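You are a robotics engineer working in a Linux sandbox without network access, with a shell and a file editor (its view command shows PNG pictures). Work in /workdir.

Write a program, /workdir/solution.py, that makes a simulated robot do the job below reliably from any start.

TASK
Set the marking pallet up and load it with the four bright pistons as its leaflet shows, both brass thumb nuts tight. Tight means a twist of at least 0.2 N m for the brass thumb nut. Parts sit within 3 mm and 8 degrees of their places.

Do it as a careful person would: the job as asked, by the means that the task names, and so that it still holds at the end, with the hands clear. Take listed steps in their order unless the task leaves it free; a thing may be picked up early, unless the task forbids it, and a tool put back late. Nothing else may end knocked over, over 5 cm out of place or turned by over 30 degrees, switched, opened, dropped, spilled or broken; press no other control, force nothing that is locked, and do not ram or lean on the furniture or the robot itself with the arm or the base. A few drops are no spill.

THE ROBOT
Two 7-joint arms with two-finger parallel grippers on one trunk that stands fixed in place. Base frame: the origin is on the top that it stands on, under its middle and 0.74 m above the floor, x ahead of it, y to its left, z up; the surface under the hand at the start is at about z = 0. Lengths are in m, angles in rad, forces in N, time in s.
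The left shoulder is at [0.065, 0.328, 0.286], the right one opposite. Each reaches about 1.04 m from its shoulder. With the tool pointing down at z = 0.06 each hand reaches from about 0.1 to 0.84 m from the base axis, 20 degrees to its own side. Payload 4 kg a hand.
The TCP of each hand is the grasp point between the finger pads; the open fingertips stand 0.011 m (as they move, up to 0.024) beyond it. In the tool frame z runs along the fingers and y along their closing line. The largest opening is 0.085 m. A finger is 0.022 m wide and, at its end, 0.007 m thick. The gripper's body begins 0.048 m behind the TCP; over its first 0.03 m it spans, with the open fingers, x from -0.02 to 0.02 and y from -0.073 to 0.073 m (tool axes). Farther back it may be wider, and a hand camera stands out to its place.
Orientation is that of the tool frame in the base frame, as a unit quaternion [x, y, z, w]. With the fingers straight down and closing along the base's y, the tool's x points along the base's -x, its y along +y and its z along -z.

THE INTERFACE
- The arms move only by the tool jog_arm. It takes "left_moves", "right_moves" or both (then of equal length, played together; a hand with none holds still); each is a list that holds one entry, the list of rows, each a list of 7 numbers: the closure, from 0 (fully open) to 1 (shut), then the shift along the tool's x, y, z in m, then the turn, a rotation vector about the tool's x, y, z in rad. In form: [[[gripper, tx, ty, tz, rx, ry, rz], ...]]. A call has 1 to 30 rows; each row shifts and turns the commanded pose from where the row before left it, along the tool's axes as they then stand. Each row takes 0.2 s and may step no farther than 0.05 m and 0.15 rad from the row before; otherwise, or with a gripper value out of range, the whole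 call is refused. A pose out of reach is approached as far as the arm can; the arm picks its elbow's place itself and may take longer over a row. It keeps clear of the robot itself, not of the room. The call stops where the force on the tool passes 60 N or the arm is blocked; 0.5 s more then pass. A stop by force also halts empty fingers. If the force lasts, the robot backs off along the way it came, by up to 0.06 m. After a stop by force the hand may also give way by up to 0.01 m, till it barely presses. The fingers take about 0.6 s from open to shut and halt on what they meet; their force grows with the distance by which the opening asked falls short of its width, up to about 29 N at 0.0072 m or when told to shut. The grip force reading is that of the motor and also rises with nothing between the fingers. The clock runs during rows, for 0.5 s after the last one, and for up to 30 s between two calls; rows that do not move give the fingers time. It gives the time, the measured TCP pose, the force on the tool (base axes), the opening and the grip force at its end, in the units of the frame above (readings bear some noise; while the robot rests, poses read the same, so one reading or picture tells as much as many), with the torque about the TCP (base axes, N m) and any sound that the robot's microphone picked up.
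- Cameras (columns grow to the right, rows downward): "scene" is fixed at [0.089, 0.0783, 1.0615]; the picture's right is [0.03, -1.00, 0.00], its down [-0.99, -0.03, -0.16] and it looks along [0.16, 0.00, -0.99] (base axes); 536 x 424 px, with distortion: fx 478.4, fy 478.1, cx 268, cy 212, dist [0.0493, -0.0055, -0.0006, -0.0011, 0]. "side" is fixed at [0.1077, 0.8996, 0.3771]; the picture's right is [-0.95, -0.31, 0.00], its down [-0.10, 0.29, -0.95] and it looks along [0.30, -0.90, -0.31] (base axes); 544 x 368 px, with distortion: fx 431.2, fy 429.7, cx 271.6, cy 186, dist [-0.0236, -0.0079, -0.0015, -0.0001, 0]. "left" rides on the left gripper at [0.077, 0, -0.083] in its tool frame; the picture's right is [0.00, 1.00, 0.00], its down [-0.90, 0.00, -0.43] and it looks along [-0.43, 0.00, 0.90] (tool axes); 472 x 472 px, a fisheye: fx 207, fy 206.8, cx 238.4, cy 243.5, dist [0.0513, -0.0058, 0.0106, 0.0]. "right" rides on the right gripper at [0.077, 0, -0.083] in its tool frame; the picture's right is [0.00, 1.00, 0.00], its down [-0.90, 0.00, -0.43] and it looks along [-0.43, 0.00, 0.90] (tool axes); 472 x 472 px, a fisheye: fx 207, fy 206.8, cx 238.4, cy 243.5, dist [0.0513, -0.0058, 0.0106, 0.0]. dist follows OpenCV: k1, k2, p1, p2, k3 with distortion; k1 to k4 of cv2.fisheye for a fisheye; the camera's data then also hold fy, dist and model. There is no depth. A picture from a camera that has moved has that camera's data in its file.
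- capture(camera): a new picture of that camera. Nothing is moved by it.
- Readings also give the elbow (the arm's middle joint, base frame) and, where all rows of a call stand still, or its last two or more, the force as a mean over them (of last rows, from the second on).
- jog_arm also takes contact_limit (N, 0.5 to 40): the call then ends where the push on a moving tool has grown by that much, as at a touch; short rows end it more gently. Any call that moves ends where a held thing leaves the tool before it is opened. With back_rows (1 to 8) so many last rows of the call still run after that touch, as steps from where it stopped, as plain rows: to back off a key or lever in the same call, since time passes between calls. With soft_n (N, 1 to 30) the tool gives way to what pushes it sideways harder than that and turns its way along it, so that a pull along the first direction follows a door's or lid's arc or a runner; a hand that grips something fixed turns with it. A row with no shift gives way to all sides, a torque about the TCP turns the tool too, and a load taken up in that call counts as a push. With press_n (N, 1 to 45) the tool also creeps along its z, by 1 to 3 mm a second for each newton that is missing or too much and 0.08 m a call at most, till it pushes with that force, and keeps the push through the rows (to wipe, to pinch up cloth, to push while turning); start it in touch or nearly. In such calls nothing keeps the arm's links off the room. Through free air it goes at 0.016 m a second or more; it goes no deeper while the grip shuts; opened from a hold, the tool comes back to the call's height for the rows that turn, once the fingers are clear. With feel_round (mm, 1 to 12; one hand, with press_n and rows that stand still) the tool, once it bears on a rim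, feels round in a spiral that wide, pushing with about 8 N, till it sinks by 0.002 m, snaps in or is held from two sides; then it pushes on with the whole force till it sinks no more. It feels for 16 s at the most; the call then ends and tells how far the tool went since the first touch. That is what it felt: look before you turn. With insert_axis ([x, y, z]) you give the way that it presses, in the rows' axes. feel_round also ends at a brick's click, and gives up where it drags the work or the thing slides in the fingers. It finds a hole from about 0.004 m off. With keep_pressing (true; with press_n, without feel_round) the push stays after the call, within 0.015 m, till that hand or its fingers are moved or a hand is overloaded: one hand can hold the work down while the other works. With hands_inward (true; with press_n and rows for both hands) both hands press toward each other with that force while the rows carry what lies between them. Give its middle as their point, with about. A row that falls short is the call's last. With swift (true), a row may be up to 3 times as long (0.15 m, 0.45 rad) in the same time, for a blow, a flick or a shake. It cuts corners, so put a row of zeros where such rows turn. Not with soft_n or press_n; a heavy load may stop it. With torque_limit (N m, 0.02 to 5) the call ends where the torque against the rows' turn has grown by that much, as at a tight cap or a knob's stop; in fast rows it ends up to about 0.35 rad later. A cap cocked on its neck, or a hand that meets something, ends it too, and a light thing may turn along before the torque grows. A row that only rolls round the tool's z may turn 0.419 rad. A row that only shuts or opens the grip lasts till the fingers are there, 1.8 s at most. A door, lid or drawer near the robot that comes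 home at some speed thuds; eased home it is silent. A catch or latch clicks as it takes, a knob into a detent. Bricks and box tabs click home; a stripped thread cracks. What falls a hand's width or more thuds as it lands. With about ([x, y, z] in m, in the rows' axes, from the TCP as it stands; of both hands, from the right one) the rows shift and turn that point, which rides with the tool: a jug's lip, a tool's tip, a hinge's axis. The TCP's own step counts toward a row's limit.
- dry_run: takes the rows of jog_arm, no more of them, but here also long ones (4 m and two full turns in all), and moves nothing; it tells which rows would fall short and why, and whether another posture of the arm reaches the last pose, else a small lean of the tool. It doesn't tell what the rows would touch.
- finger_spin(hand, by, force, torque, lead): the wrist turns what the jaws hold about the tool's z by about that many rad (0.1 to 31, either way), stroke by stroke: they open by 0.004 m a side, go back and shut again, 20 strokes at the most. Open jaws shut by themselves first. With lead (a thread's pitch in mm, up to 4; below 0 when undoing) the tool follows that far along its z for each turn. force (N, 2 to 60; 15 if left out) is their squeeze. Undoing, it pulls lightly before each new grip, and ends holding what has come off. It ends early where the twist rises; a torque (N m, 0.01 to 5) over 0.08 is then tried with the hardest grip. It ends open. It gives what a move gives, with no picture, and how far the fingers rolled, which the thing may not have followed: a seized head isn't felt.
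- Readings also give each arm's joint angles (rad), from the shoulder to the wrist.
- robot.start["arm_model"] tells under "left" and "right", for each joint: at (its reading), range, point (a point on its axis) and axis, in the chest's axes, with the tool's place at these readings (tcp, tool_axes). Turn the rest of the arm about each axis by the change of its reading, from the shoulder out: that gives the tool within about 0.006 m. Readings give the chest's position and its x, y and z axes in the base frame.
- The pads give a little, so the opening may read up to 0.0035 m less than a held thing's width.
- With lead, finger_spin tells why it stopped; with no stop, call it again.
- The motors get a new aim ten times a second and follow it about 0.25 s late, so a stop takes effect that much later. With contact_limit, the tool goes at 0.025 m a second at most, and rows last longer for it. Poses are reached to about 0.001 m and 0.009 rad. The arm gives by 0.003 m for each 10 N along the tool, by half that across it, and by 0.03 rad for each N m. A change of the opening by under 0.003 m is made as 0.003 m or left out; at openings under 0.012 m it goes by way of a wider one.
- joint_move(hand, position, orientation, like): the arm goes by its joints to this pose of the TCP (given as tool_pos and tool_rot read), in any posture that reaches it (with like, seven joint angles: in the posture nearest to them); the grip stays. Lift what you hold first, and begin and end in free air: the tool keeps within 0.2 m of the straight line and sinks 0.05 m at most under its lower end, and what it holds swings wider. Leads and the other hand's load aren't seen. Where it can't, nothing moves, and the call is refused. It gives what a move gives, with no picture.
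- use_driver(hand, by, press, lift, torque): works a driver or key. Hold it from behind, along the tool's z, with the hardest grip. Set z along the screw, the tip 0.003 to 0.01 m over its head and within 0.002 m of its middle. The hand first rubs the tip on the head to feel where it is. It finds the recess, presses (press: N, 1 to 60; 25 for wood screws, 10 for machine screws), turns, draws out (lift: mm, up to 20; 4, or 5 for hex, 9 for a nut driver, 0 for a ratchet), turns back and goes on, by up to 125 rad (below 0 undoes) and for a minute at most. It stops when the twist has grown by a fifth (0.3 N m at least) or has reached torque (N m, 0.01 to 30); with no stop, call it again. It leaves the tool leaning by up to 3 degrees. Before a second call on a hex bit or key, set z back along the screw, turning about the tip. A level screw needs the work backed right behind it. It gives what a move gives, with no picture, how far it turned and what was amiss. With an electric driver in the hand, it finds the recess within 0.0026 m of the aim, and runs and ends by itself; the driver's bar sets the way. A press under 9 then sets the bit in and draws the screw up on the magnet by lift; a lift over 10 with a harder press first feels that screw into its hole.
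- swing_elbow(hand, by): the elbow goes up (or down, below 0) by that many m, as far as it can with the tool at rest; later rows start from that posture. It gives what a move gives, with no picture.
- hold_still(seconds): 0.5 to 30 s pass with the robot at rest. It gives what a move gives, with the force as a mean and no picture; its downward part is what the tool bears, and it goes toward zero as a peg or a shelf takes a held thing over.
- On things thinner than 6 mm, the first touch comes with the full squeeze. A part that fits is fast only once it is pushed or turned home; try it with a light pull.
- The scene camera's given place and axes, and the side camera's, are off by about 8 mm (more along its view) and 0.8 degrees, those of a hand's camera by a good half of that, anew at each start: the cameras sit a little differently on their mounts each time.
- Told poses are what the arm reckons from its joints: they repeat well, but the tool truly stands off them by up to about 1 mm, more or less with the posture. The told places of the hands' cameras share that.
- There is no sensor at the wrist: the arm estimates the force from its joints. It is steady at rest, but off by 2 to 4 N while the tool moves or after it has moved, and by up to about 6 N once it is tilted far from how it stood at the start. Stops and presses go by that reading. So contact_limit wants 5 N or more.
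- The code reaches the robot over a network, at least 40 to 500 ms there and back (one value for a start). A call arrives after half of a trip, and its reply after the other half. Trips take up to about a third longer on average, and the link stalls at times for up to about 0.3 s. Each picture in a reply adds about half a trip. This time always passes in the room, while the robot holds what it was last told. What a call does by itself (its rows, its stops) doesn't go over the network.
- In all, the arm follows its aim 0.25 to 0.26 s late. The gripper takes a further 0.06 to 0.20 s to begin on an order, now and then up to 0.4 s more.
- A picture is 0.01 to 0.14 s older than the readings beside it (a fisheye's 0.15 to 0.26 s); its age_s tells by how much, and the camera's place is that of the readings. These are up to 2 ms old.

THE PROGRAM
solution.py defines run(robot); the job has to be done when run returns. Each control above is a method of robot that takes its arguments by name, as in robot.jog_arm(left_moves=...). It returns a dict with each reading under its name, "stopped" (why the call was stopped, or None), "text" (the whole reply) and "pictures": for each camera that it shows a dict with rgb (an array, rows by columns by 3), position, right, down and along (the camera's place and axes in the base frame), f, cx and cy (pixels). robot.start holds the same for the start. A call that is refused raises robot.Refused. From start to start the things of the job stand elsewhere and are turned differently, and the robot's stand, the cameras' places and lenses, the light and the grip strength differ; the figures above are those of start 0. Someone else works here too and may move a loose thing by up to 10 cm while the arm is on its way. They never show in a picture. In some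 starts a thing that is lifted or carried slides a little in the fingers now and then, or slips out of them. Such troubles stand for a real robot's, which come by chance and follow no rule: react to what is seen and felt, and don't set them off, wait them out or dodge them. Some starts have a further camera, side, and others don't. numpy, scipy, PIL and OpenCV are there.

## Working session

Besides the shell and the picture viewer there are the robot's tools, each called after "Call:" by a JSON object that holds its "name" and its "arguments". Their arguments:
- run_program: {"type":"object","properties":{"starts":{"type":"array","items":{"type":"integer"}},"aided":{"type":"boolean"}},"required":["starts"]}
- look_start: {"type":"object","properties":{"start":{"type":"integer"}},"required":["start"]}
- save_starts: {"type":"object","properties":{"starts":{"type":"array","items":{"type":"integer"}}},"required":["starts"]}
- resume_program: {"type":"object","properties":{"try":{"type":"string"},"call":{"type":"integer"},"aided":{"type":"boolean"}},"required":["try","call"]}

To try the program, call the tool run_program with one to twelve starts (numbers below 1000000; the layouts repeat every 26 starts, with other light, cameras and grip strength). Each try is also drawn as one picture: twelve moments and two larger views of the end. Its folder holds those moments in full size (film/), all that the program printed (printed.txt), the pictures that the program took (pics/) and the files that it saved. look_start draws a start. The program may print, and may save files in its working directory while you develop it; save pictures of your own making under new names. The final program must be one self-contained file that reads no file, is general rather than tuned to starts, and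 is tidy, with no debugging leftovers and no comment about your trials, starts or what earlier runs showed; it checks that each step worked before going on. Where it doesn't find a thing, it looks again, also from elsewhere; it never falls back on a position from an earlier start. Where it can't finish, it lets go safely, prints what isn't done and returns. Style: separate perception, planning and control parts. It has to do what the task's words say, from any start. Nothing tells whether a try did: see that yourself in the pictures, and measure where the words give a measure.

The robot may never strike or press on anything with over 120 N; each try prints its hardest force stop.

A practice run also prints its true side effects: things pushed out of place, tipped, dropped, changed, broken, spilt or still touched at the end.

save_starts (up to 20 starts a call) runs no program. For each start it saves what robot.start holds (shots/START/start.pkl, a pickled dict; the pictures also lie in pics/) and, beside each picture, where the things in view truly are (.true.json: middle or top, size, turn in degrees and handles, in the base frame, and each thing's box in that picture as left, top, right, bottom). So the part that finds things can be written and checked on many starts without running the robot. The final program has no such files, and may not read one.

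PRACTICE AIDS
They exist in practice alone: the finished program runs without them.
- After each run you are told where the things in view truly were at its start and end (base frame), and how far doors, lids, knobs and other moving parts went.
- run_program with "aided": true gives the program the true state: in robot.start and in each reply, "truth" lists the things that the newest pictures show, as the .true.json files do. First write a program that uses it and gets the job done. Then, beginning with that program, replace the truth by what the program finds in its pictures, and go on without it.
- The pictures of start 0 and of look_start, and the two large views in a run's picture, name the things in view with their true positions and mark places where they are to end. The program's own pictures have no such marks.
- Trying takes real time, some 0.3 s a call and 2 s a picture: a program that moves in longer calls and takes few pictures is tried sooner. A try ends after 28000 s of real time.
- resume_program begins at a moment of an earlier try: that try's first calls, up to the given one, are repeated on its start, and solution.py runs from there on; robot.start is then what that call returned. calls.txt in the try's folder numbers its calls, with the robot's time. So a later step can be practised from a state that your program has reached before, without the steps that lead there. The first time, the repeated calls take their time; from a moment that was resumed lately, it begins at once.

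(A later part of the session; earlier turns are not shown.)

Call:
{"name": "run_program", "arguments": {"starts": [2,5,18,25,9]}}

```text
start 2: the program ran to its end; ended at 1454 s after 556 calls; force stops 0; side effects: none; picture: runs/023_start2/film.png
truly, at the start (base frame, m): marking pallet middle [0.293, 0.508, 0.045], turned -179.0 degrees; blue spigot middle [0.205, 0.798, 0.027], turned 0.0 degrees; index pin middle [0.016, 0.715, 0.016], turned 45.0 degrees; wide bright piston middle [0.034, 0.44, 0.023], turned -83.0 degrees; red spigot middle [0.111, 0.661, 0.018], turned 113.0 degrees; index pin middle [0.132, 0.75, 0.016], turned 149.0 degrees; narrow bright piston middle [0.059, 0.211, 0.02], turned 57.0 degrees; red spigot middle [0.382, 0.879, 0.018], turned 98.0 degrees; index pin middle [0.452, 0.472, 0.016], turned 26.0 degrees; narrow bright piston middle [0.215, 0.33, 0.02], turned -124.0 degrees; blue spigot middle [0.275, 0.701, 0.027], turned 0.0 degrees; index pin middle [0.183, 0.897, 0.016], turned 124.0 degrees; wide bright piston middle [0.255, 0.205, 0.023], turned 60.0 degrees; spacer sleeve middle [0.388, 0.82, 0.046], turned -90.0 degrees; spacer sleeve middle [0.388, 0.772, 0.046], turned -90.0 degrees; mask plate middle [0.403, 0.259, 0.013], turned -88.0 degrees
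truly, at the end (base frame, m): marking pallet middle [0.294, 0.508, 0.045], turned -179.0 degrees; blue spigot middle [0.333, 0.561, 0.025], turned -179.0 degrees; index pin middle [0.255, 0.425, 0.024], turned 106.0 degrees; wide bright piston middle [0.333, 0.548, 0.047], turned -1.0 degrees; red spigot middle [0.253, 0.561, 0.029], turned 180.0 degrees; index pin middle [0.335, 0.426, 0.024], turned 121.0 degrees; narrow bright piston middle [0.254, 0.547, 0.051], turned 178.0 degrees; red spigot middle [0.334, 0.454, 0.029], turned 1.0 degrees; index pin middle [0.333, 0.591, 0.024], turned 27.0 degrees; narrow bright piston middle [0.334, 0.469, 0.051], turned 2.0 degrees; blue spigot middle [0.255, 0.455, 0.025], turned 1.0 degrees; index pin middle [0.253, 0.589, 0.024], turned 94.0 degrees; wide bright piston middle [0.254, 0.468, 0.047], turned -178.0 degrees; spacer sleeve middle [0.205, 0.507, 0.044], turned 59.0 degrees; spacer sleeve middle [0.381, 0.508, 0.044], turned -119.0 degrees; mask plate middle [0.293, 0.508, 0.083], turned 1.0 degrees
#533 l jog_a {'contact_limit': 9} [205.7 506.4 108.3] e[-0.5 -0.4  0. ] F[-0.4 -0.8 -1.2] op 44.8 t 1312 
  #534 l finge {'by': 15.0, 'force': 15, 'torque': 0.32000000000000006, 'lead': 1.25} [205.8 506.9 105.5] e F[-0.8 -0.7 -0.4] op 41.2 t 1376 fingers rolled: 14.992 | strokes: 6
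  #535 l jog_a  [205.8 506.9 105.5] e[0. 0. 0.] F[-0.9 -0.7 -0.3] op 44.5 t 1377 
  #536 l jog_a {'contact_limit': 9} [205.8 506.7 105.5] e[-0.4 -0.1  0.2] F[-0.5 -1.4  0.2] op 44.5 t 1378 
  #537 l finge {'by': 15.0, 'force': 15, 'torque': 0.32000000000000006, 'lead': 1.25} [206.  507.2 104.2] e F[-1.7 -0.1 -0.4] op 39.2 t 1422 fingers rolled: 8.308 | strokes: 5 | stopped: the twist at the wrist rose to the torque asked for
  #538 l jog_a  [205.5 507.2 103.9] e[-0.5  0.  -0.3] F[ 0.8 -0.3 -0.1] op 39.2 t 1424 
  #539 l jog_a  [205.6 507.2 103.9] e[-0.4  0.  -0.3] F[ 0.7 -0.6  0. ] op 26.9 t 1425 
  #540 l jog_a  [205.6 507.4 103.9] e[-0.4  0.2 -0.3] F[ 0.3  0.1 -0.5] op 26.0 t 1426 
  #541 l jog_a  [205.7 507.4 103.9] e[-0.3  0.2 -0.3] F[ 0.2 -0.6 -0.1] op 35.3 t 1427 
== TWIST 0.170
  #542 l jog_a  [205.6 507.4 103.9] e[-0.4  0.2 -0.3] F[-1.  -0.5  1.6] op 26.0 t 1428 
  #543 l jog_a  [205.6 507.4 103.9] e[-0.4  0.2 -0.3] F[ 0.9  0.3 -1.6] op 26.3 t 1429 
  #544 l jog_a  [205.6 507.4 103.8] e[-0.4  0.2 -0.4] F[ 0.6  0.6 -1.3] op 35.6 t 1430 
== TWIST 0.410
  #545 l jog_a  [205.6 507.4 103.8] e[-0.4  0.2 -0.4] F[ 0.5  0.5 -1.4] op 44.8 t 1431 
  #546 l jog_a  [206.3 506.9 154.6] e[ 0.3 -0.3  0.4] F[-0.3  0.9 -1.9] op 44.8 t 1433 
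  #547 capture
     seated thumb nut (205.8 506.2 73.9) yaw -179.5 tilt 0.0 sc 0.85 gr 0.84 S vs release d [0.4 0.6 0.4] r [-0.  0. -0.] vs goal d [0.4 0.6 0.4] r [-0.  0. -0.]
== INSPECT
  #548 l joint  [253.6 517.6 145.9] e F[-0.3 -0.2 -0.7] op 44.8 t 1436 
  #549 l joint  [328.9 550.9 162.1] e F[-1.8 -1.  -1. ] op 44.8 t 1438 
  #550 l joint  [391.9 584.8 153.9] e F[-0.7 -1.  -0.3] op 44.8 t 1440 
  #551 l jog_a  [391.7 584.4 154.4] e[-0.1 -0.2  0.1] F[-0.8 -0.9 -1. ] op 84.8 t 1441 
  #552 capture
  #553 l joint  [196.2 583.9 154.3] e F[ 0.4  0.2 -1. ] op 84.8 t 1443 
  #554 l jog_a  [196.7 584.1 154.2] e[ 0.1 -0.5 -0.1] F[ 0.6  0.2 -0.9] op 84.8 t 1444 
  #555 capture
     pallet sup 0.98 n 47 d [ 0.1  0.2 -0. ] r [ 0. -0.  0.]
     pallet sup 0.97 n 144 d [ 0.4  0.3 -0.1] r [-0.  -0.   0.1]
  #556 l joint  [307.9 623.5 497.7] e F[ 0.7  0.4 -1.5] op 84.8 t 1454 
The pallet is set up and loaded; both nuts are tight.
real 1048 s cpu 114 s calls 556

start 5: the program ran to its end; ended at 1583 s after 581 calls; force stops 0; side effects: none; picture: runs/023_start5/film.png
truly, at the start (base frame, m): marking pallet middle [0.299, 0.214, 0.045], turned -90.0 degrees; blue spigot middle [0.144, 0.495, 0.019], turned -113.0 degrees; index pin middle [0.285, 0.577, 0.016], turned 169.0 degrees; wide bright piston middle [0.084, 0.152, 0.023], turned -17.0 degrees; red spigot middle [0.205, 0.399, 0.031], turned 0.0 degrees; index pin middle [0.494, 0.51, 0.016], turned -7.0 degrees; narrow bright piston middle [0.037, -0.105, 0.02], turned -140.0 degrees; red spigot middle [0.347, 0.576, 0.018], turned -91.0 degrees; index pin middle [0.189, 0.576, 0.016], turned -118.0 degrees; narrow bright piston middle [0.191, -0.077, 0.02], turned -65.0 degrees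; blue spigot middle [0.589, 0.469, 0.017], turned 40.0 degrees; index pin middle [0.137, 0.362, 0.016], turned 54.0 degrees; wide bright piston middle [0.212, 0.052, 0.023], turned -137.0 degrees; spacer sleeve middle [0.388, 0.52, 0.046], turned -90.0 degrees; spacer sleeve middle [0.388, 0.472, 0.046], turned -90.0 degrees; mask plate middle [0.37, -0.066, 0.013], turned -83.0 degrees
truly, at the end (base frame, m): marking pallet middle [0.298, 0.214, 0.045], turned -91.0 degrees; blue spigot middle [0.351, 0.173, 0.025], turned 90.0 degrees; index pin middle [0.217, 0.254, 0.024], turned -146.0 degrees; wide bright piston middle [0.258, 0.254, 0.047], turned 92.0 degrees; red spigot middle [0.353, 0.253, 0.029], turned 90.0 degrees; index pin middle [0.381, 0.253, 0.024], turned 23.0 degrees; narrow bright piston middle [0.258, 0.173, 0.051], turned -86.0 degrees; red spigot middle [0.244, 0.174, 0.029], turned -89.0 degrees; index pin middle [0.216, 0.174, 0.024], turned -147.0 degrees; narrow bright piston middle [0.339, 0.253, 0.051], turned 89.0 degrees; blue spigot middle [0.246, 0.254, 0.025], turned -89.0 degrees; index pin middle [0.38, 0.173, 0.024], turned -6.0 degrees; wide bright piston middle [0.339, 0.173, 0.047], turned -90.0 degrees; spacer sleeve middle [0.297, 0.126, 0.044], turned -179.0 degrees; spacer sleeve middle [0.299, 0.301, 0.044], turned -15.0 degrees; mask plate middle [0.298, 0.213, 0.083], turned -90.0 degrees
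.5 t 1370 
  #559 l jog_a {'contact_limit': 9} [299.9 301.7 111. ] e[ 0.2 -0.1 -0.3] F[-0.3  0.8 -1.1] op 44.5 t 1373 
  #560 l finge {'by': 15.0, 'force': 15, 'torque': 0.32000000000000006, 'lead': 1.25} [300.1 301.1 108. ] e F[ 2.3  1.5 -0.1] op 39.2 t 1435 fingers rolled: 14.992 | strokes: 6
  #561 l jog_a  [300.1 301.1 108. ] e[0. 0. 0.] F[2.2 1.7 0. ] op 44.5 t 1436 
  #562 l jog_a {'contact_limit': 9} [299.1 301.1 109. ] e[-0.6 -0.7  0.7] F[ 1.6  2.7 -0.7] op 44.5 t 1438 
  #563 l finge {'by': 15.0, 'force': 15, 'torque': 0.32000000000000006, 'lead': 1.25} [299.  301.4 105.6] e F[ 2.1  1.4 -1.1] op 39.2 t 1500 fingers rolled: 14.312 | strokes: 6
  #564 l jog_a  [299.  301.3 105.6] e[ 0.  -0.1  0. ] F[ 1.9  1.2 -1.1] op 44.5 t 1501 
  #565 l jog_a {'contact_limit': 9} [300.1 302.1 105.6] e[0.4 0.3 0.3] F[ 1.6  1.8 -1.3] op 44.5 t 1502 
  #566 l finge {'by': 15.0, 'force': 15, 'torque': 0.32000000000000006, 'lead': 1.25} [298.9 301.5 103.8] e F[1.8 0.8 0.8] op 39.2 t 1555 fingers rolled: 9.006 | strokes: 5 | stopped: the twist at the wrist rose to the torque asked for
  #567 l jog_a  [298.9 301.5 103.8] e[0. 0. 0.] F[1.9 0.3 0.3] op 26.0 t 1556 
  #568 l jog_a  [299.1 301.5 103.8] e[0.2 0.  0. ] F[0.1 1.1 0.1] op 26.9 t 1557 
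  #569 l jog_a  [298.1 301.6 103.9] e[-0.8  0.1  0.1] F[ 0.7  1.2 -0.4] op 36.1 t 1558 
== TWIST 0.360
  #570 l jog_a  [298.1 301.6 103.8] e[-0.8  0.1  0. ] F[ 0.6  1.4 -0.1] op 44.0 t 1559 
  #571 l jog_a  [297.5 301.7 153.6] e[-1.4  0.2 -0.2] F[ 2.2  0.4 -0.8] op 44.0 t 1561 
  #572 capture
     seated thumb nut (299.3 301.5 73.8) yaw -90.6 tilt 0.0 sc 0.81 gr 0.89 S vs release d [ 0.3 -0.4  0.3] r [ 0. -0. -0.] vs goal d [ 0.3 -0.4  0.3] r [ 0. -0.  0.]
== INSPECT
  #573 l joint  [274.8 263.7 145.6] e F[ 1.4  1.4 -0.3] op 44.0 t 1564 
  #574 l joint  [313.3 181.1 186.2] e F[ 0.8  0.2 -1.1] op 44.0 t 1566 
  #575 l joint  [375.7 116.4 154. ] e F[ 0.8  0.1 -1. ] op 44.0 t 1568 
  #576 l jog_a  [375.8 116.2 154.2] e[ 0.   0.  -0.1] F[ 0.8  0.  -0.9] op 85.1 t 1570 
  #577 capture
  #578 l joint  [347.7 327.7 154.3] e F[ 1.4  0.5 -1.7] op 85.1 t 1572 
  #579 l jog_a  [347.6 327.7 154.2] e[-0.3 -0.3 -0.1] F[ 1.2  0.4 -2. ] op 85.1 t 1573 
  #580 capture
     pallet sup 0.97 n 98 d [0.  0.1 0.1] r [-0.   0.1  0. ]
     pallet sup 0.86 n 159 d [-0.5  0.2  0.1] r [-0.   0.   0.1]
  #581 l joint  [308.2 623.2 497. ] e F[ 1.8  0.6 -1.5] op 85.1 t 1583 
The pallet is set up and loaded; both nuts are tight.
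real 1197 s cpu 218 s calls 581

start 18: the program ran to its end; ended at 1313 s after 516 calls; force stops 0; side effects: none; picture: runs/023_start18/film.png
truly, at the start (base frame, m): marking pallet middle [0.345, 0.06, 0.045], turned -90.0 degrees; blue spigot middle [0.204, 0.256, 0.021], turned 31.0 degrees; index pin middle [0.492, 0.1, 0.016], turned -96.0 degrees; wide bright piston middle [0.036, -0.166, 0.023], turned -165.0 degrees; red spigot middle [0.122, 0.124, 0.018], turned 53.0 degrees; index pin middle [0.128, 0.289, 0.016], turned 159.0 degrees; narrow bright piston middle [0.489, -0.018, 0.02], turned 172.0 degrees; red spigot middle [0.309, 0.422, 0.021], turned -136.0 degrees; index pin middle [0.405, 0.421, 0.016], turned 139.0 degrees; narrow bright piston middle [0.145, -0.048, 0.02], turned 102.0 degrees; blue spigot middle [0.325, 0.251, 0.027], turned 0.0 degrees; index pin middle [0.48, 0.063, 0.016], turned 60.0 degrees; wide bright piston middle [0.269, -0.126, 0.023], turned 148.0 degrees; spacer sleeve middle [0.438, 0.37, 0.046], turned -90.0 degrees; spacer sleeve middle [0.438, 0.322, 0.046], turned -90.0 degrees; mask plate middle [0.457, -0.178, 0.013], turned -90.0 degrees
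truly, at the end (base frame, m): marking pallet middle [0.345, 0.06, 0.045], turned -90.0 degrees; blue spigot middle [0.397, 0.02, 0.025], turned 92.0 degrees; index pin middle [0.427, 0.1, 0.024], turned -171.0 degrees; wide bright piston middle [0.304, 0.099, 0.047], turned -89.0 degrees; red spigot middle [0.29, 0.02, 0.029], turned -90.0 degrees; index pin middle [0.263, 0.099, 0.024], turned 54.0 degrees; narrow bright piston middle [0.385, 0.1, 0.051], turned 90.0 degrees; red spigot middle [0.399, 0.1, 0.029], turned 90.0 degrees; index pin middle [0.263, 0.02, 0.024], turned 34.0 degrees; narrow bright piston middle [0.305, 0.019, 0.051], turned 89.0 degrees; blue spigot middle [0.292, 0.1, 0.025], turned -90.0 degrees; index pin middle [0.427, 0.02, 0.024], turned 58.0 degrees; wide bright piston middle [0.385, 0.02, 0.047], turned 95.0 degrees; spacer sleeve middle [0.345, 0.148, 0.044], turned -109.0 degrees; spacer sleeve middle [0.345, -0.028, 0.044], turned -165.0 degrees; mask plate middle [0.345, 0.059, 0.083], turned -90.0 degrees
1094 
  #494 l jog_a  [343.6 -28.4 154. ] e[ 0.1 -0.4 -0.3] F[-0.8 -1.6  0.1] op 44.1 t 1095 
  #495 l jog_a {'contact_limit': 9} [343.5 -27.6 110.6] e[-0.   0.4 -0.7] F[-0.1 -1.8  0.1] op 44.1 t 1097 
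  #496 l finge {'by': 15.0, 'force': 15, 'torque': 0.32000000000000006, 'lead': 1.25} [344.2 -28.7 109.3] e F[-3.5 -3.1  3.4] op 41.2 t 1159 fingers rolled: 14.992 | strokes: 6
  #497 l jog_a  [344.2 -28.7 109.3] e[0. 0. 0.] F[-3.5 -3.1  3.4] op 44.3 t 1161 
  #498 l jog_a {'contact_limit': 9} [342.7 -27.7 108.2] e[-0.8  0.3 -0.1] F[-2.5 -3.4  4.2] op 44.3 t 1162 
  #499 l finge {'by': 15.0, 'force': 15, 'torque': 0.32000000000000006, 'lead': 1.25} [344.1 -28.3 106.4] e F[ 1.9 -1.1  0.8] op 39.3 t 1232 fingers rolled: 14.992 | strokes: 6
  #500 l jog_a  [344.1 -28.3 106.4] e[0. 0. 0.] F[ 2.1 -1.1  0.7] op 44.3 t 1233 
  #501 l jog_a {'contact_limit': 9} [343.2 -28.6 105.3] e[-0.3 -0.6  0. ] F[ 0.9 -1.1  1.3] op 44.3 t 1234 
  #502 l finge {'by': 15.0, 'force': 15, 'torque': 0.32000000000000006, 'lead': 1.25} [344.3 -28.2 104.3] e F[0.3 0.6 0.1] op 39.7 t 1286 fingers rolled: 8.011 | strokes: 5 | stopped: the twist at the wrist rose to the torque asked for
  #503 l jog_a  [344.3 -28.1 104.3] e[0.  0.1 0. ] F[0.3 0.6 0.3] op 26.5 t 1287 
  #504 l jog_a  [344.3 -28.2 104.2] e[ 0.   0.  -0.1] F[0.3 0.4 1.6] op 27.3 t 1288 
  #505 l jog_a  [344.3 -28.2 104.2] e[ 0.   0.  -0.1] F[0.9 0.2 1.4] op 35.3 t 1288 
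== TWIST 0.310
  #506 l jog_a  [344.3 -28.2 104.2] e[ 0.   0.  -0.1] F[1.  0.2 1.3] op 44.3 t 1290 
  #507 l jog_a  [344.3 -27.8 154.7] e[0.  0.4 0.4] F[ 0.1 -1.6 -2.2] op 44.3 t 1292 
  #508 capture
     seated thumb nut (343.9 -28.5 73.7) yaw -90.1 tilt 0.1 sc 0.79 gr 0.90 S vs release d [0.5 0.3 0.2] r [0.  0.1 0. ] vs goal d [0.5 0.3 0.2] r [ 0.   0.1 -0. ]
== INSPECT
  #509 l joint  [420.9 -37.6 154.4] e F[-1.4 -0.4 -1.9] op 44.3 t 1298 
  #510 l jog_a  [420.9 -37.6 154.1] e[ 0.3  0.1 -0.2] F[-1.3 -0.3 -1.9] op 85.3 t 1299 
  #511 capture
  #512 l joint  [420.2 157.9 154.3] e F[-0.2 -2.7 -1. ] op 85.3 t 1301 
  #513 l jog_a  [420.3 157.4 154. ] e[-0.3 -0.2 -0.3] F[ 0.  -2.6 -1.1] op 85.3 t 1302 
  #514 capture
     pallet sup 0.97 n 46 d [-0.3  0.4 -0. ] r [0.  0.  0.1]
     pallet sup 0.97 n 132 d [ 0.3  0.2 -0.1] r [ 0. -0.  0.]
  #515 l joint  [484.5 422.9 321.3] e F[ 0.2 -1.4 -2.3] op 85.3 t 1308 
  #516 l joint  [307.7 624.  497.2] e F[ 0.3 -1.7 -1.9] op 85.3 t 1312 
The pallet is set up and loaded; both nuts are tight.
real 979 s cpu 90 s calls 516

start 25: the program ran to its end; ended at 1395 s after 536 calls; force stops 0; side effects: none; picture: runs/023_start25/film.png
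truly, at the start (base frame, m): marking pallet middle [0.345, 0.313, 0.045], turned 177.0 degrees; blue spigot middle [0.077, 0.58, 0.017], turned 136.0 degrees; index pin middle [0.433, 0.776, 0.016], turned 64.0 degrees; wide bright piston middle [0.151, 0.2, 0.023], turned -68.0 degrees; red spigot middle [0.066, 0.689, 0.018], turned -55.0 degrees; index pin middle [0.539, 0.767, 0.016], turned 161.0 degrees; narrow bright piston middle [0.177, 0.366, 0.02], turned -82.0 degrees; red spigot middle [0.509, 0.686, 0.018], turned -88.0 degrees; index pin middle [0.384, 0.496, 0.016], turned 151.0 degrees; narrow bright piston middle [0.039, 0.136, 0.02], turned -47.0 degrees; blue spigot middle [0.227, 0.483, 0.017], turned 105.0 degrees; index pin middle [0.306, 0.766, 0.007], turned -180.0 degrees; wide bright piston middle [0.239, 0.141, 0.023], turned 31.0 degrees; spacer sleeve middle [0.388, 0.72, 0.046], turned -90.0 degrees; spacer sleeve middle [0.388, 0.672, 0.046], turned -90.0 degrees; mask plate middle [0.415, 0.087, 0.013], turned 167.0 degrees
truly, at the end (base frame, m): marking pallet middle [0.345, 0.313, 0.045], turned 177.0 degrees; blue spigot middle [0.388, 0.362, 0.025], turned 177.0 degrees; wide bright piston middle [0.302, 0.275, 0.047], turned -5.0 degrees; red spigot middle [0.308, 0.37, 0.029], turned 175.0 degrees; index pin middle [0.39, 0.392, 0.024], turned 112.0 degrees; narrow bright piston middle [0.308, 0.356, 0.051], turned -4.0 degrees; red spigot middle [0.381, 0.256, 0.029], turned -4.0 degrees; index pin middle [0.38, 0.228, 0.024], turned 147.0 degrees; narrow bright piston middle [0.383, 0.27, 0.051], turned -4.0 degrees; blue spigot middle [0.302, 0.263, 0.025], turned -3.0 degrees; index pin middle [0.31, 0.397, 0.024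], turned 73.0 degrees; wide bright piston middle [0.387, 0.35, 0.047], turned -2.0 degrees; spacer sleeve middle [0.257, 0.318, 0.044], turned -19.0 degrees; spacer sleeve middle [0.433, 0.307, 0.044], turned -139.0 degrees; mask plate middle [0.345, 0.313, 0.083], turned 177.0 degrees; lot tag middle [0.263, 0.402, 0.038], turned -3.0 degrees
4.4 t 1279 
  #514 l jog_a {'contact_limit': 9} [257.1 317.7 106.8] e[-1.   0.5  0.6] F[-0.7  0.1 -0.2] op 44.4 t 1280 
  #515 l finge {'by': 5.0, 'force': 15, 'torque': 0.32000000000000006, 'lead': 1.25} [257.  317.8 106.9] e F[-0.6 -1.6  1.2] op 39.2 t 1302 fingers rolled: 4.992 | strokes: 3
  #516 l jog_a  [257.  317.8 106.9] e[0. 0. 0.] F[-0.6 -1.6  1.1] op 44.1 t 1302 
  #517 l jog_a {'contact_limit': 9} [258.6 317.  105.6] e[ 0.5 -0.2  0.4] F[ 0.2 -0.5  1. ] op 44.1 t 1303 
  #518 l finge {'by': 5.0, 'force': 15, 'torque': 0.32000000000000006, 'lead': 1.25} [258.2 317.9 106.3] e F[-1.8 -0.8  0.7] op 39.9 t 1334 fingers rolled: 4.992 | strokes: 3
  #519 l jog_a  [258.2 317.9 106.3] e[0. 0. 0.] F[-1.8 -0.8  0.6] op 44.1 t 1334 
  #520 l jog_a {'contact_limit': 9} [256.9 317.6 105.1] e[-1.2  0.4 -0.1] F[-0.4 -0.1  1.2] op 44.1 t 1335 
  #521 l finge {'by': 5.0, 'force': 15, 'torque': 0.32000000000000006, 'lead': 1.25} [257.4 317.5 106.2] e F[-1.2  0.4  0.2] op 39.2 t 1363 fingers rolled: 3.56 | strokes: 4 | stopped: the twist at the wrist rose to the torque asked for
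  #522 l jog_a  [257.4 317.5 106.2] e[0. 0. 0.] F[-1.1 -0.1  0.4] op 25.9 t 1364 
  #523 l jog_a  [257.5 317.7 106.3] e[0.1 0.2 0.1] F[-0.6 -0.1  0.6] op 26.2 t 1365 
  #524 l jog_a  [257.7 317.6 106.2] e[0.3 0.1 0. ] F[ 0.3 -0.3  0.9] op 35.3 t 1366 
== TWIST 0.500
  #525 l jog_a  [257.6 317.6 106.2] e[0.2 0.1 0. ] F[ 0.3 -0.4  0.8] op 44.4 t 1367 
  #526 l jog_a  [257.2 317.7 156.1] e[-0.2  0.2 -0.1] F[-1.7  0.2  1.2] op 44.4 t 1368 
  #527 capture
     seated thumb nut (256.5 316.8 73.7) yaw 177.0 tilt 0.1 sc 0.77 gr 0.89 S vs release d [0.2 0.5 0.2] r [-0.1  0.1  0. ] vs goal d [0.2 0.5 0.2] r [-0.1  0.1 -0. ]
== INSPECT
  #528 l joint  [246.7 235.5 153.9] e F[-0.8  0.6  0.8] op 44.4 t 1381 
  #529 l jog_a  [246.8 235.5 153.9] e[-0.2 -0.2 -0.3] F[-0.9  0.6  0.8] op 84.7 t 1382 
  #530 capture
  #531 l joint  [338.6 220.9 157.2] e F[-1.7 -0.1  0.9] op 84.7 t 1384 
  #532 l joint  [442.2 235.6 153.9] e F[-2.  -1.2  0.2] op 84.7 t 1387 
  #533 l jog_a  [442.1 235.7 154.1] e[-0.1  0.  -0.2] F[-2.  -1.2  0.2] op 84.7 t 1388 
  #534 capture
     pallet sup 0.95 n 54 d [-0.2 -0.2  0. ] r [ 0.   0.  -0.4]
     pallet sup 0.93 n 164 d [-0.8 -0.   0.1] r [-0.   0.  -0.4]
  #535 l joint  [470.9 463.1 319.7] e F[ 1.2 -0.5  0.1] op 84.7 t 1392 
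  #536 l joint  [307.8 624.  497.3] e F[ 2.1 -0.8 -0.2] op 84.7 t 1395 
The pallet is set up and loaded; both nuts are tight.
real 1082 s cpu 99 s calls 536

start 9: the program ran to its end; ended at 2120 s after 903 calls; force stops 0; side effects: none; picture: runs/023_start9/film.png
truly, at the start (base frame, m): marking pallet middle [0.249, 0.561, 0.045], turned -3.0 degrees; blue spigot middle [0.165, 0.881, 0.017], turned 25.0 degrees; index pin middle [0.455, 0.924, 0.016], turned 19.0 degrees; wide bright piston middle [0.057, 0.487, 0.023], turned 75.0 degrees; red spigot middle [0.058, 0.757, 0.018], turned -75.0 degrees; index pin middle [0.619, 0.919, 0.016], turned -167.0 degrees; narrow bright piston middle [0.465, 0.507, 0.02], turned 129.0 degrees; red spigot middle [0.162, 0.731, 0.018], turned -135.0 degrees; index pin middle [0.473, 0.661, 0.016], turned -23.0 degrees; narrow bright piston middle [0.269, 0.331, 0.02], turned 162.0 degrees; blue spigot middle [0.612, 0.842, 0.017], turned 115.0 degrees; index pin middle [0.39, 0.923, 0.016], turned -170.0 degrees; wide bright piston middle [0.16, 0.303, 0.023], turned 175.0 degrees; spacer sleeve middle [0.438, 0.87, 0.046], turned -90.0 degrees; spacer sleeve middle [0.438, 0.822, 0.046], turned -90.0 degrees; mask plate middle [0.429, 0.274, 0.013], turned -81.0 degrees
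truly, at the end (base frame, m): marking pallet middle [0.249, 0.561, 0.045], turned -3.0 degrees; blue spigot middle [0.206, 0.512, 0.025], turned -3.0 degrees; index pin middle [0.213, 0.646, 0.024], turned -132.0 degrees; wide bright piston middle [0.207, 0.524, 0.047], turned -3.0 degrees; red spigot middle [0.212, 0.618, 0.029], turned 178.0 degrees; index pin middle [0.293, 0.641, 0.024], turned -3.0 degrees; narrow bright piston middle [0.211, 0.604, 0.051], turned -178.0 degrees; red spigot middle [0.286, 0.505, 0.029], turned -3.0 degrees; index pin middle [0.284, 0.477, 0.024], turned -107.0 degrees; narrow bright piston middle [0.286, 0.519, 0.051], turned 177.0 degrees; blue spigot middle [0.292, 0.611, 0.025], turned 177.0 degrees; index pin middle [0.204, 0.482, 0.024], turned -9.0 degrees; wide bright piston middle [0.292, 0.599, 0.047], turned 177.0 degrees; spacer sleeve middle [0.336, 0.557, 0.044], turned -108.0 degrees; spacer sleeve middle [0.411, 0.932, 0.009], turned -138.0 degrees; mask plate middle [0.429, 0.274, 0.013], turned -81.0 degrees
1 capture
  #882 l joint  [310.2 194.8 186.4] e F[-0.3 -1.1  0.5] op 85.2 t 2065 
  #883 l jog_a  [310.2 194.8 186.5] e[ 0.3  0.4 -0.5] F[-0.2 -1.1  0.5] op 85.2 t 2065 
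  #884 capture
     - spacer sleeve (241.4 80.0 7.9) yaw 134.5 tilt 75.0 sc 0.56 gr 2.09 L
     - spacer sleeve (218.6 105.8 7.0) yaw 129.3 tilt 57.8 sc 0.60 gr 2.10 L
     - spacer sleeve (310.0 85.6 8.8) yaw -67.4 tilt 90.0 sc 0.60 gr 2.12 S
  #885 l joint  [517.9 319.6 263.4] e F[-0.5 -3.3  0.3] op 85.2 t 2069 
  #886 l joint  [587.8 586.  336.9] e F[-0.7 -1.7 -0.6] op 85.2 t 2071 
  #887 l joint  [613.7 858.6 160.5] e F[ 1.8 -2.4 -0.2] op 85.2 t 2073 
  #888 l jog_a  [613.7 858.7 160.6] e[ 0.   0.1 -0.1] F[ 0.  -2.7 -0.6] op 85.2 t 2074 
  #889 capture
  #890 l joint  [525.1 484.  423.5] e F[-1.8 -1.5  0.2] op 85.2 t 2078 
  #891 l joint  [411.3 165.5 275.5] e F[-0.7 -2.1  0.1] op 85.2 t 2081 
  #892 l joint  [122.5 120.3 160.9] e F[ 0.1 -2.4 -0.2] op 85.2 t 2084 
  #893 l jog_a  [122.8 120.2 160.8] e[0.  0.2 0.1] F[ 0.1 -2.3 -0.3] op 85.2 t 2085 
  #894 capture
     + spacer sleeve (66.1 -64.6 -0.0) yaw -0.0 tilt 0.0 sc 0.69 gr 1.47 S
     + spacer sleeve (240.4 462.1 8.4) yaw -86.0 tilt 83.6 sc 0.53 gr 2.17 L
  #895 l joint  [601.1 161.5 160.7] e F[-0.5 -4.4  0.4] op 85.2 t 2094 
  #896 l jog_a  [601.2 161.5 161. ] e[-0.2 -0.3  0.3] F[-0.5 -4.5  0.4] op 85.2 t 2094 
  #897 capture
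== PICK spacer sleeve (66.1 -64.6 -0.0) yaw -0.0 tilt 0.0 sc 0.69 gr 1.47 S left cost 1.2 pitch 8 goal 2.8s
  #898 l joint  [347.7 -58.5 161.3] e F[-1.5  0.3  1. ] op 85.2 t 2102 
  #899 l joint  [ 68.9 -75.7 126.1] e F[-0.3 -0.8 -1.2] op 85.2 t 2107 
  #900 l jog_a  [ 69.1 -75.8 126.1] e[-0.   0.2  0. ] F[-0.2 -0.9 -1.2] op 43.7 t 2109 
  #901 capture
     + spacer sleeve (289.0 178.9 8.8) yaw 26.5 tilt 90.0 sc 0.52 gr 1.80 S
     + spacer sleeve (77.9 2.1 30.2) yaw 174.1 tilt 115.1 sc 0.58 gr 1.08 L
     - spacer sleeve (-106.3 -123.4 8.8) yaw -48.8 tilt 90.0 sc 0.53 gr 2.01 S
     - spacer sleeve (-102.6 -217.9 20.7) yaw 91.1 tilt 104.0 sc 0.61 gr 2.13 L
     - spacer sleeve (66.1 -64.6 -0.0) yaw -0.0 tilt 0.0 sc 0.69 gr 1.47 S
     focus spacer sleeve (66.1 -64.6 -0.0) yaw -0.0 tilt 0.0 sc 0.69 gr 1.47 S d [0. 0. 0.] r [0. 0. 0.]
the spacer sleeve is not where it was seen
  #902 l joint  [479.6 201.2 302.2] e F[-1.  -0.2 -2.2] op 43.7 t 2115 
  #903 l joint  [308.1 623.  497.7] e F[ 0.  -1.2  0.5] op 43.7 t 2120 
Not done: 1 x spacer sleeve, 1 x mask plate, 2 x thumb nut
real 1138 s cpu 263 s calls 903
```

```bash
cd /workdir && ls runs | tail -12 && cat dev/log.sh && wc -l src/* && ls runs/023_start9 | head -50
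```

```text
021_start6
021_start8
021_start9
022_start13
022_start19
022_start4
022_start6
023_start18
023_start2
023_start25
023_start5
023_start9
#!/bin/bash
# brief log of a run
grep -v "^  #\|held sup\|pallet sup\|== STATE\|focus\|seated\|update " runs/$1/printed.txt | cut -c1-${2:-150}
    18 src/00_head.py
   101 src/10_geometry.py
   160 src/15_solid.py
    95 src/20_chain.py
    47 src/25_hand.py
   155 src/30_parts.py
   137 src/40_camera.py
   135 src/45_fit.py
    14 src/47_calibrate.py
   121 src/50_layout.py
   150 src/55_detect.py
    55 src/56_ground.py
   393 src/58_scene.py
   127 src/60_space.py
   289 src/65_planner.py
   146 src/70_arm.py
   163 src/75_scout.py
   299 src/80_handler.py
    79 src/90_job.py
  2684 total
calls.txt
film
film.png
log_00.pkl
log_01.pkl
log_02.pkl
log_03.pkl
log_04.pkl
log_05.pkl
log_06.pkl
pics
printed.txt
solution.py
state_026.pkl
state_048.pkl
state_074.pkl
state_094.pkl
state_121.pkl
state_142.pkl
state_163.pkl
state_171.pkl
state_194.pkl
state_222.pkl
state_242.pkl
state_271.pkl
state_278.pkl
state_299.pkl
state_328.pkl
state_354.pkl
state_363.pkl
state_389.pkl
state_426.pkl
state_470.pkl
state_474.pkl
state_541.pkl
state_609.pkl
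state_632.pkl
state_698.pkl
state_777.pkl
state_841.pkl
```

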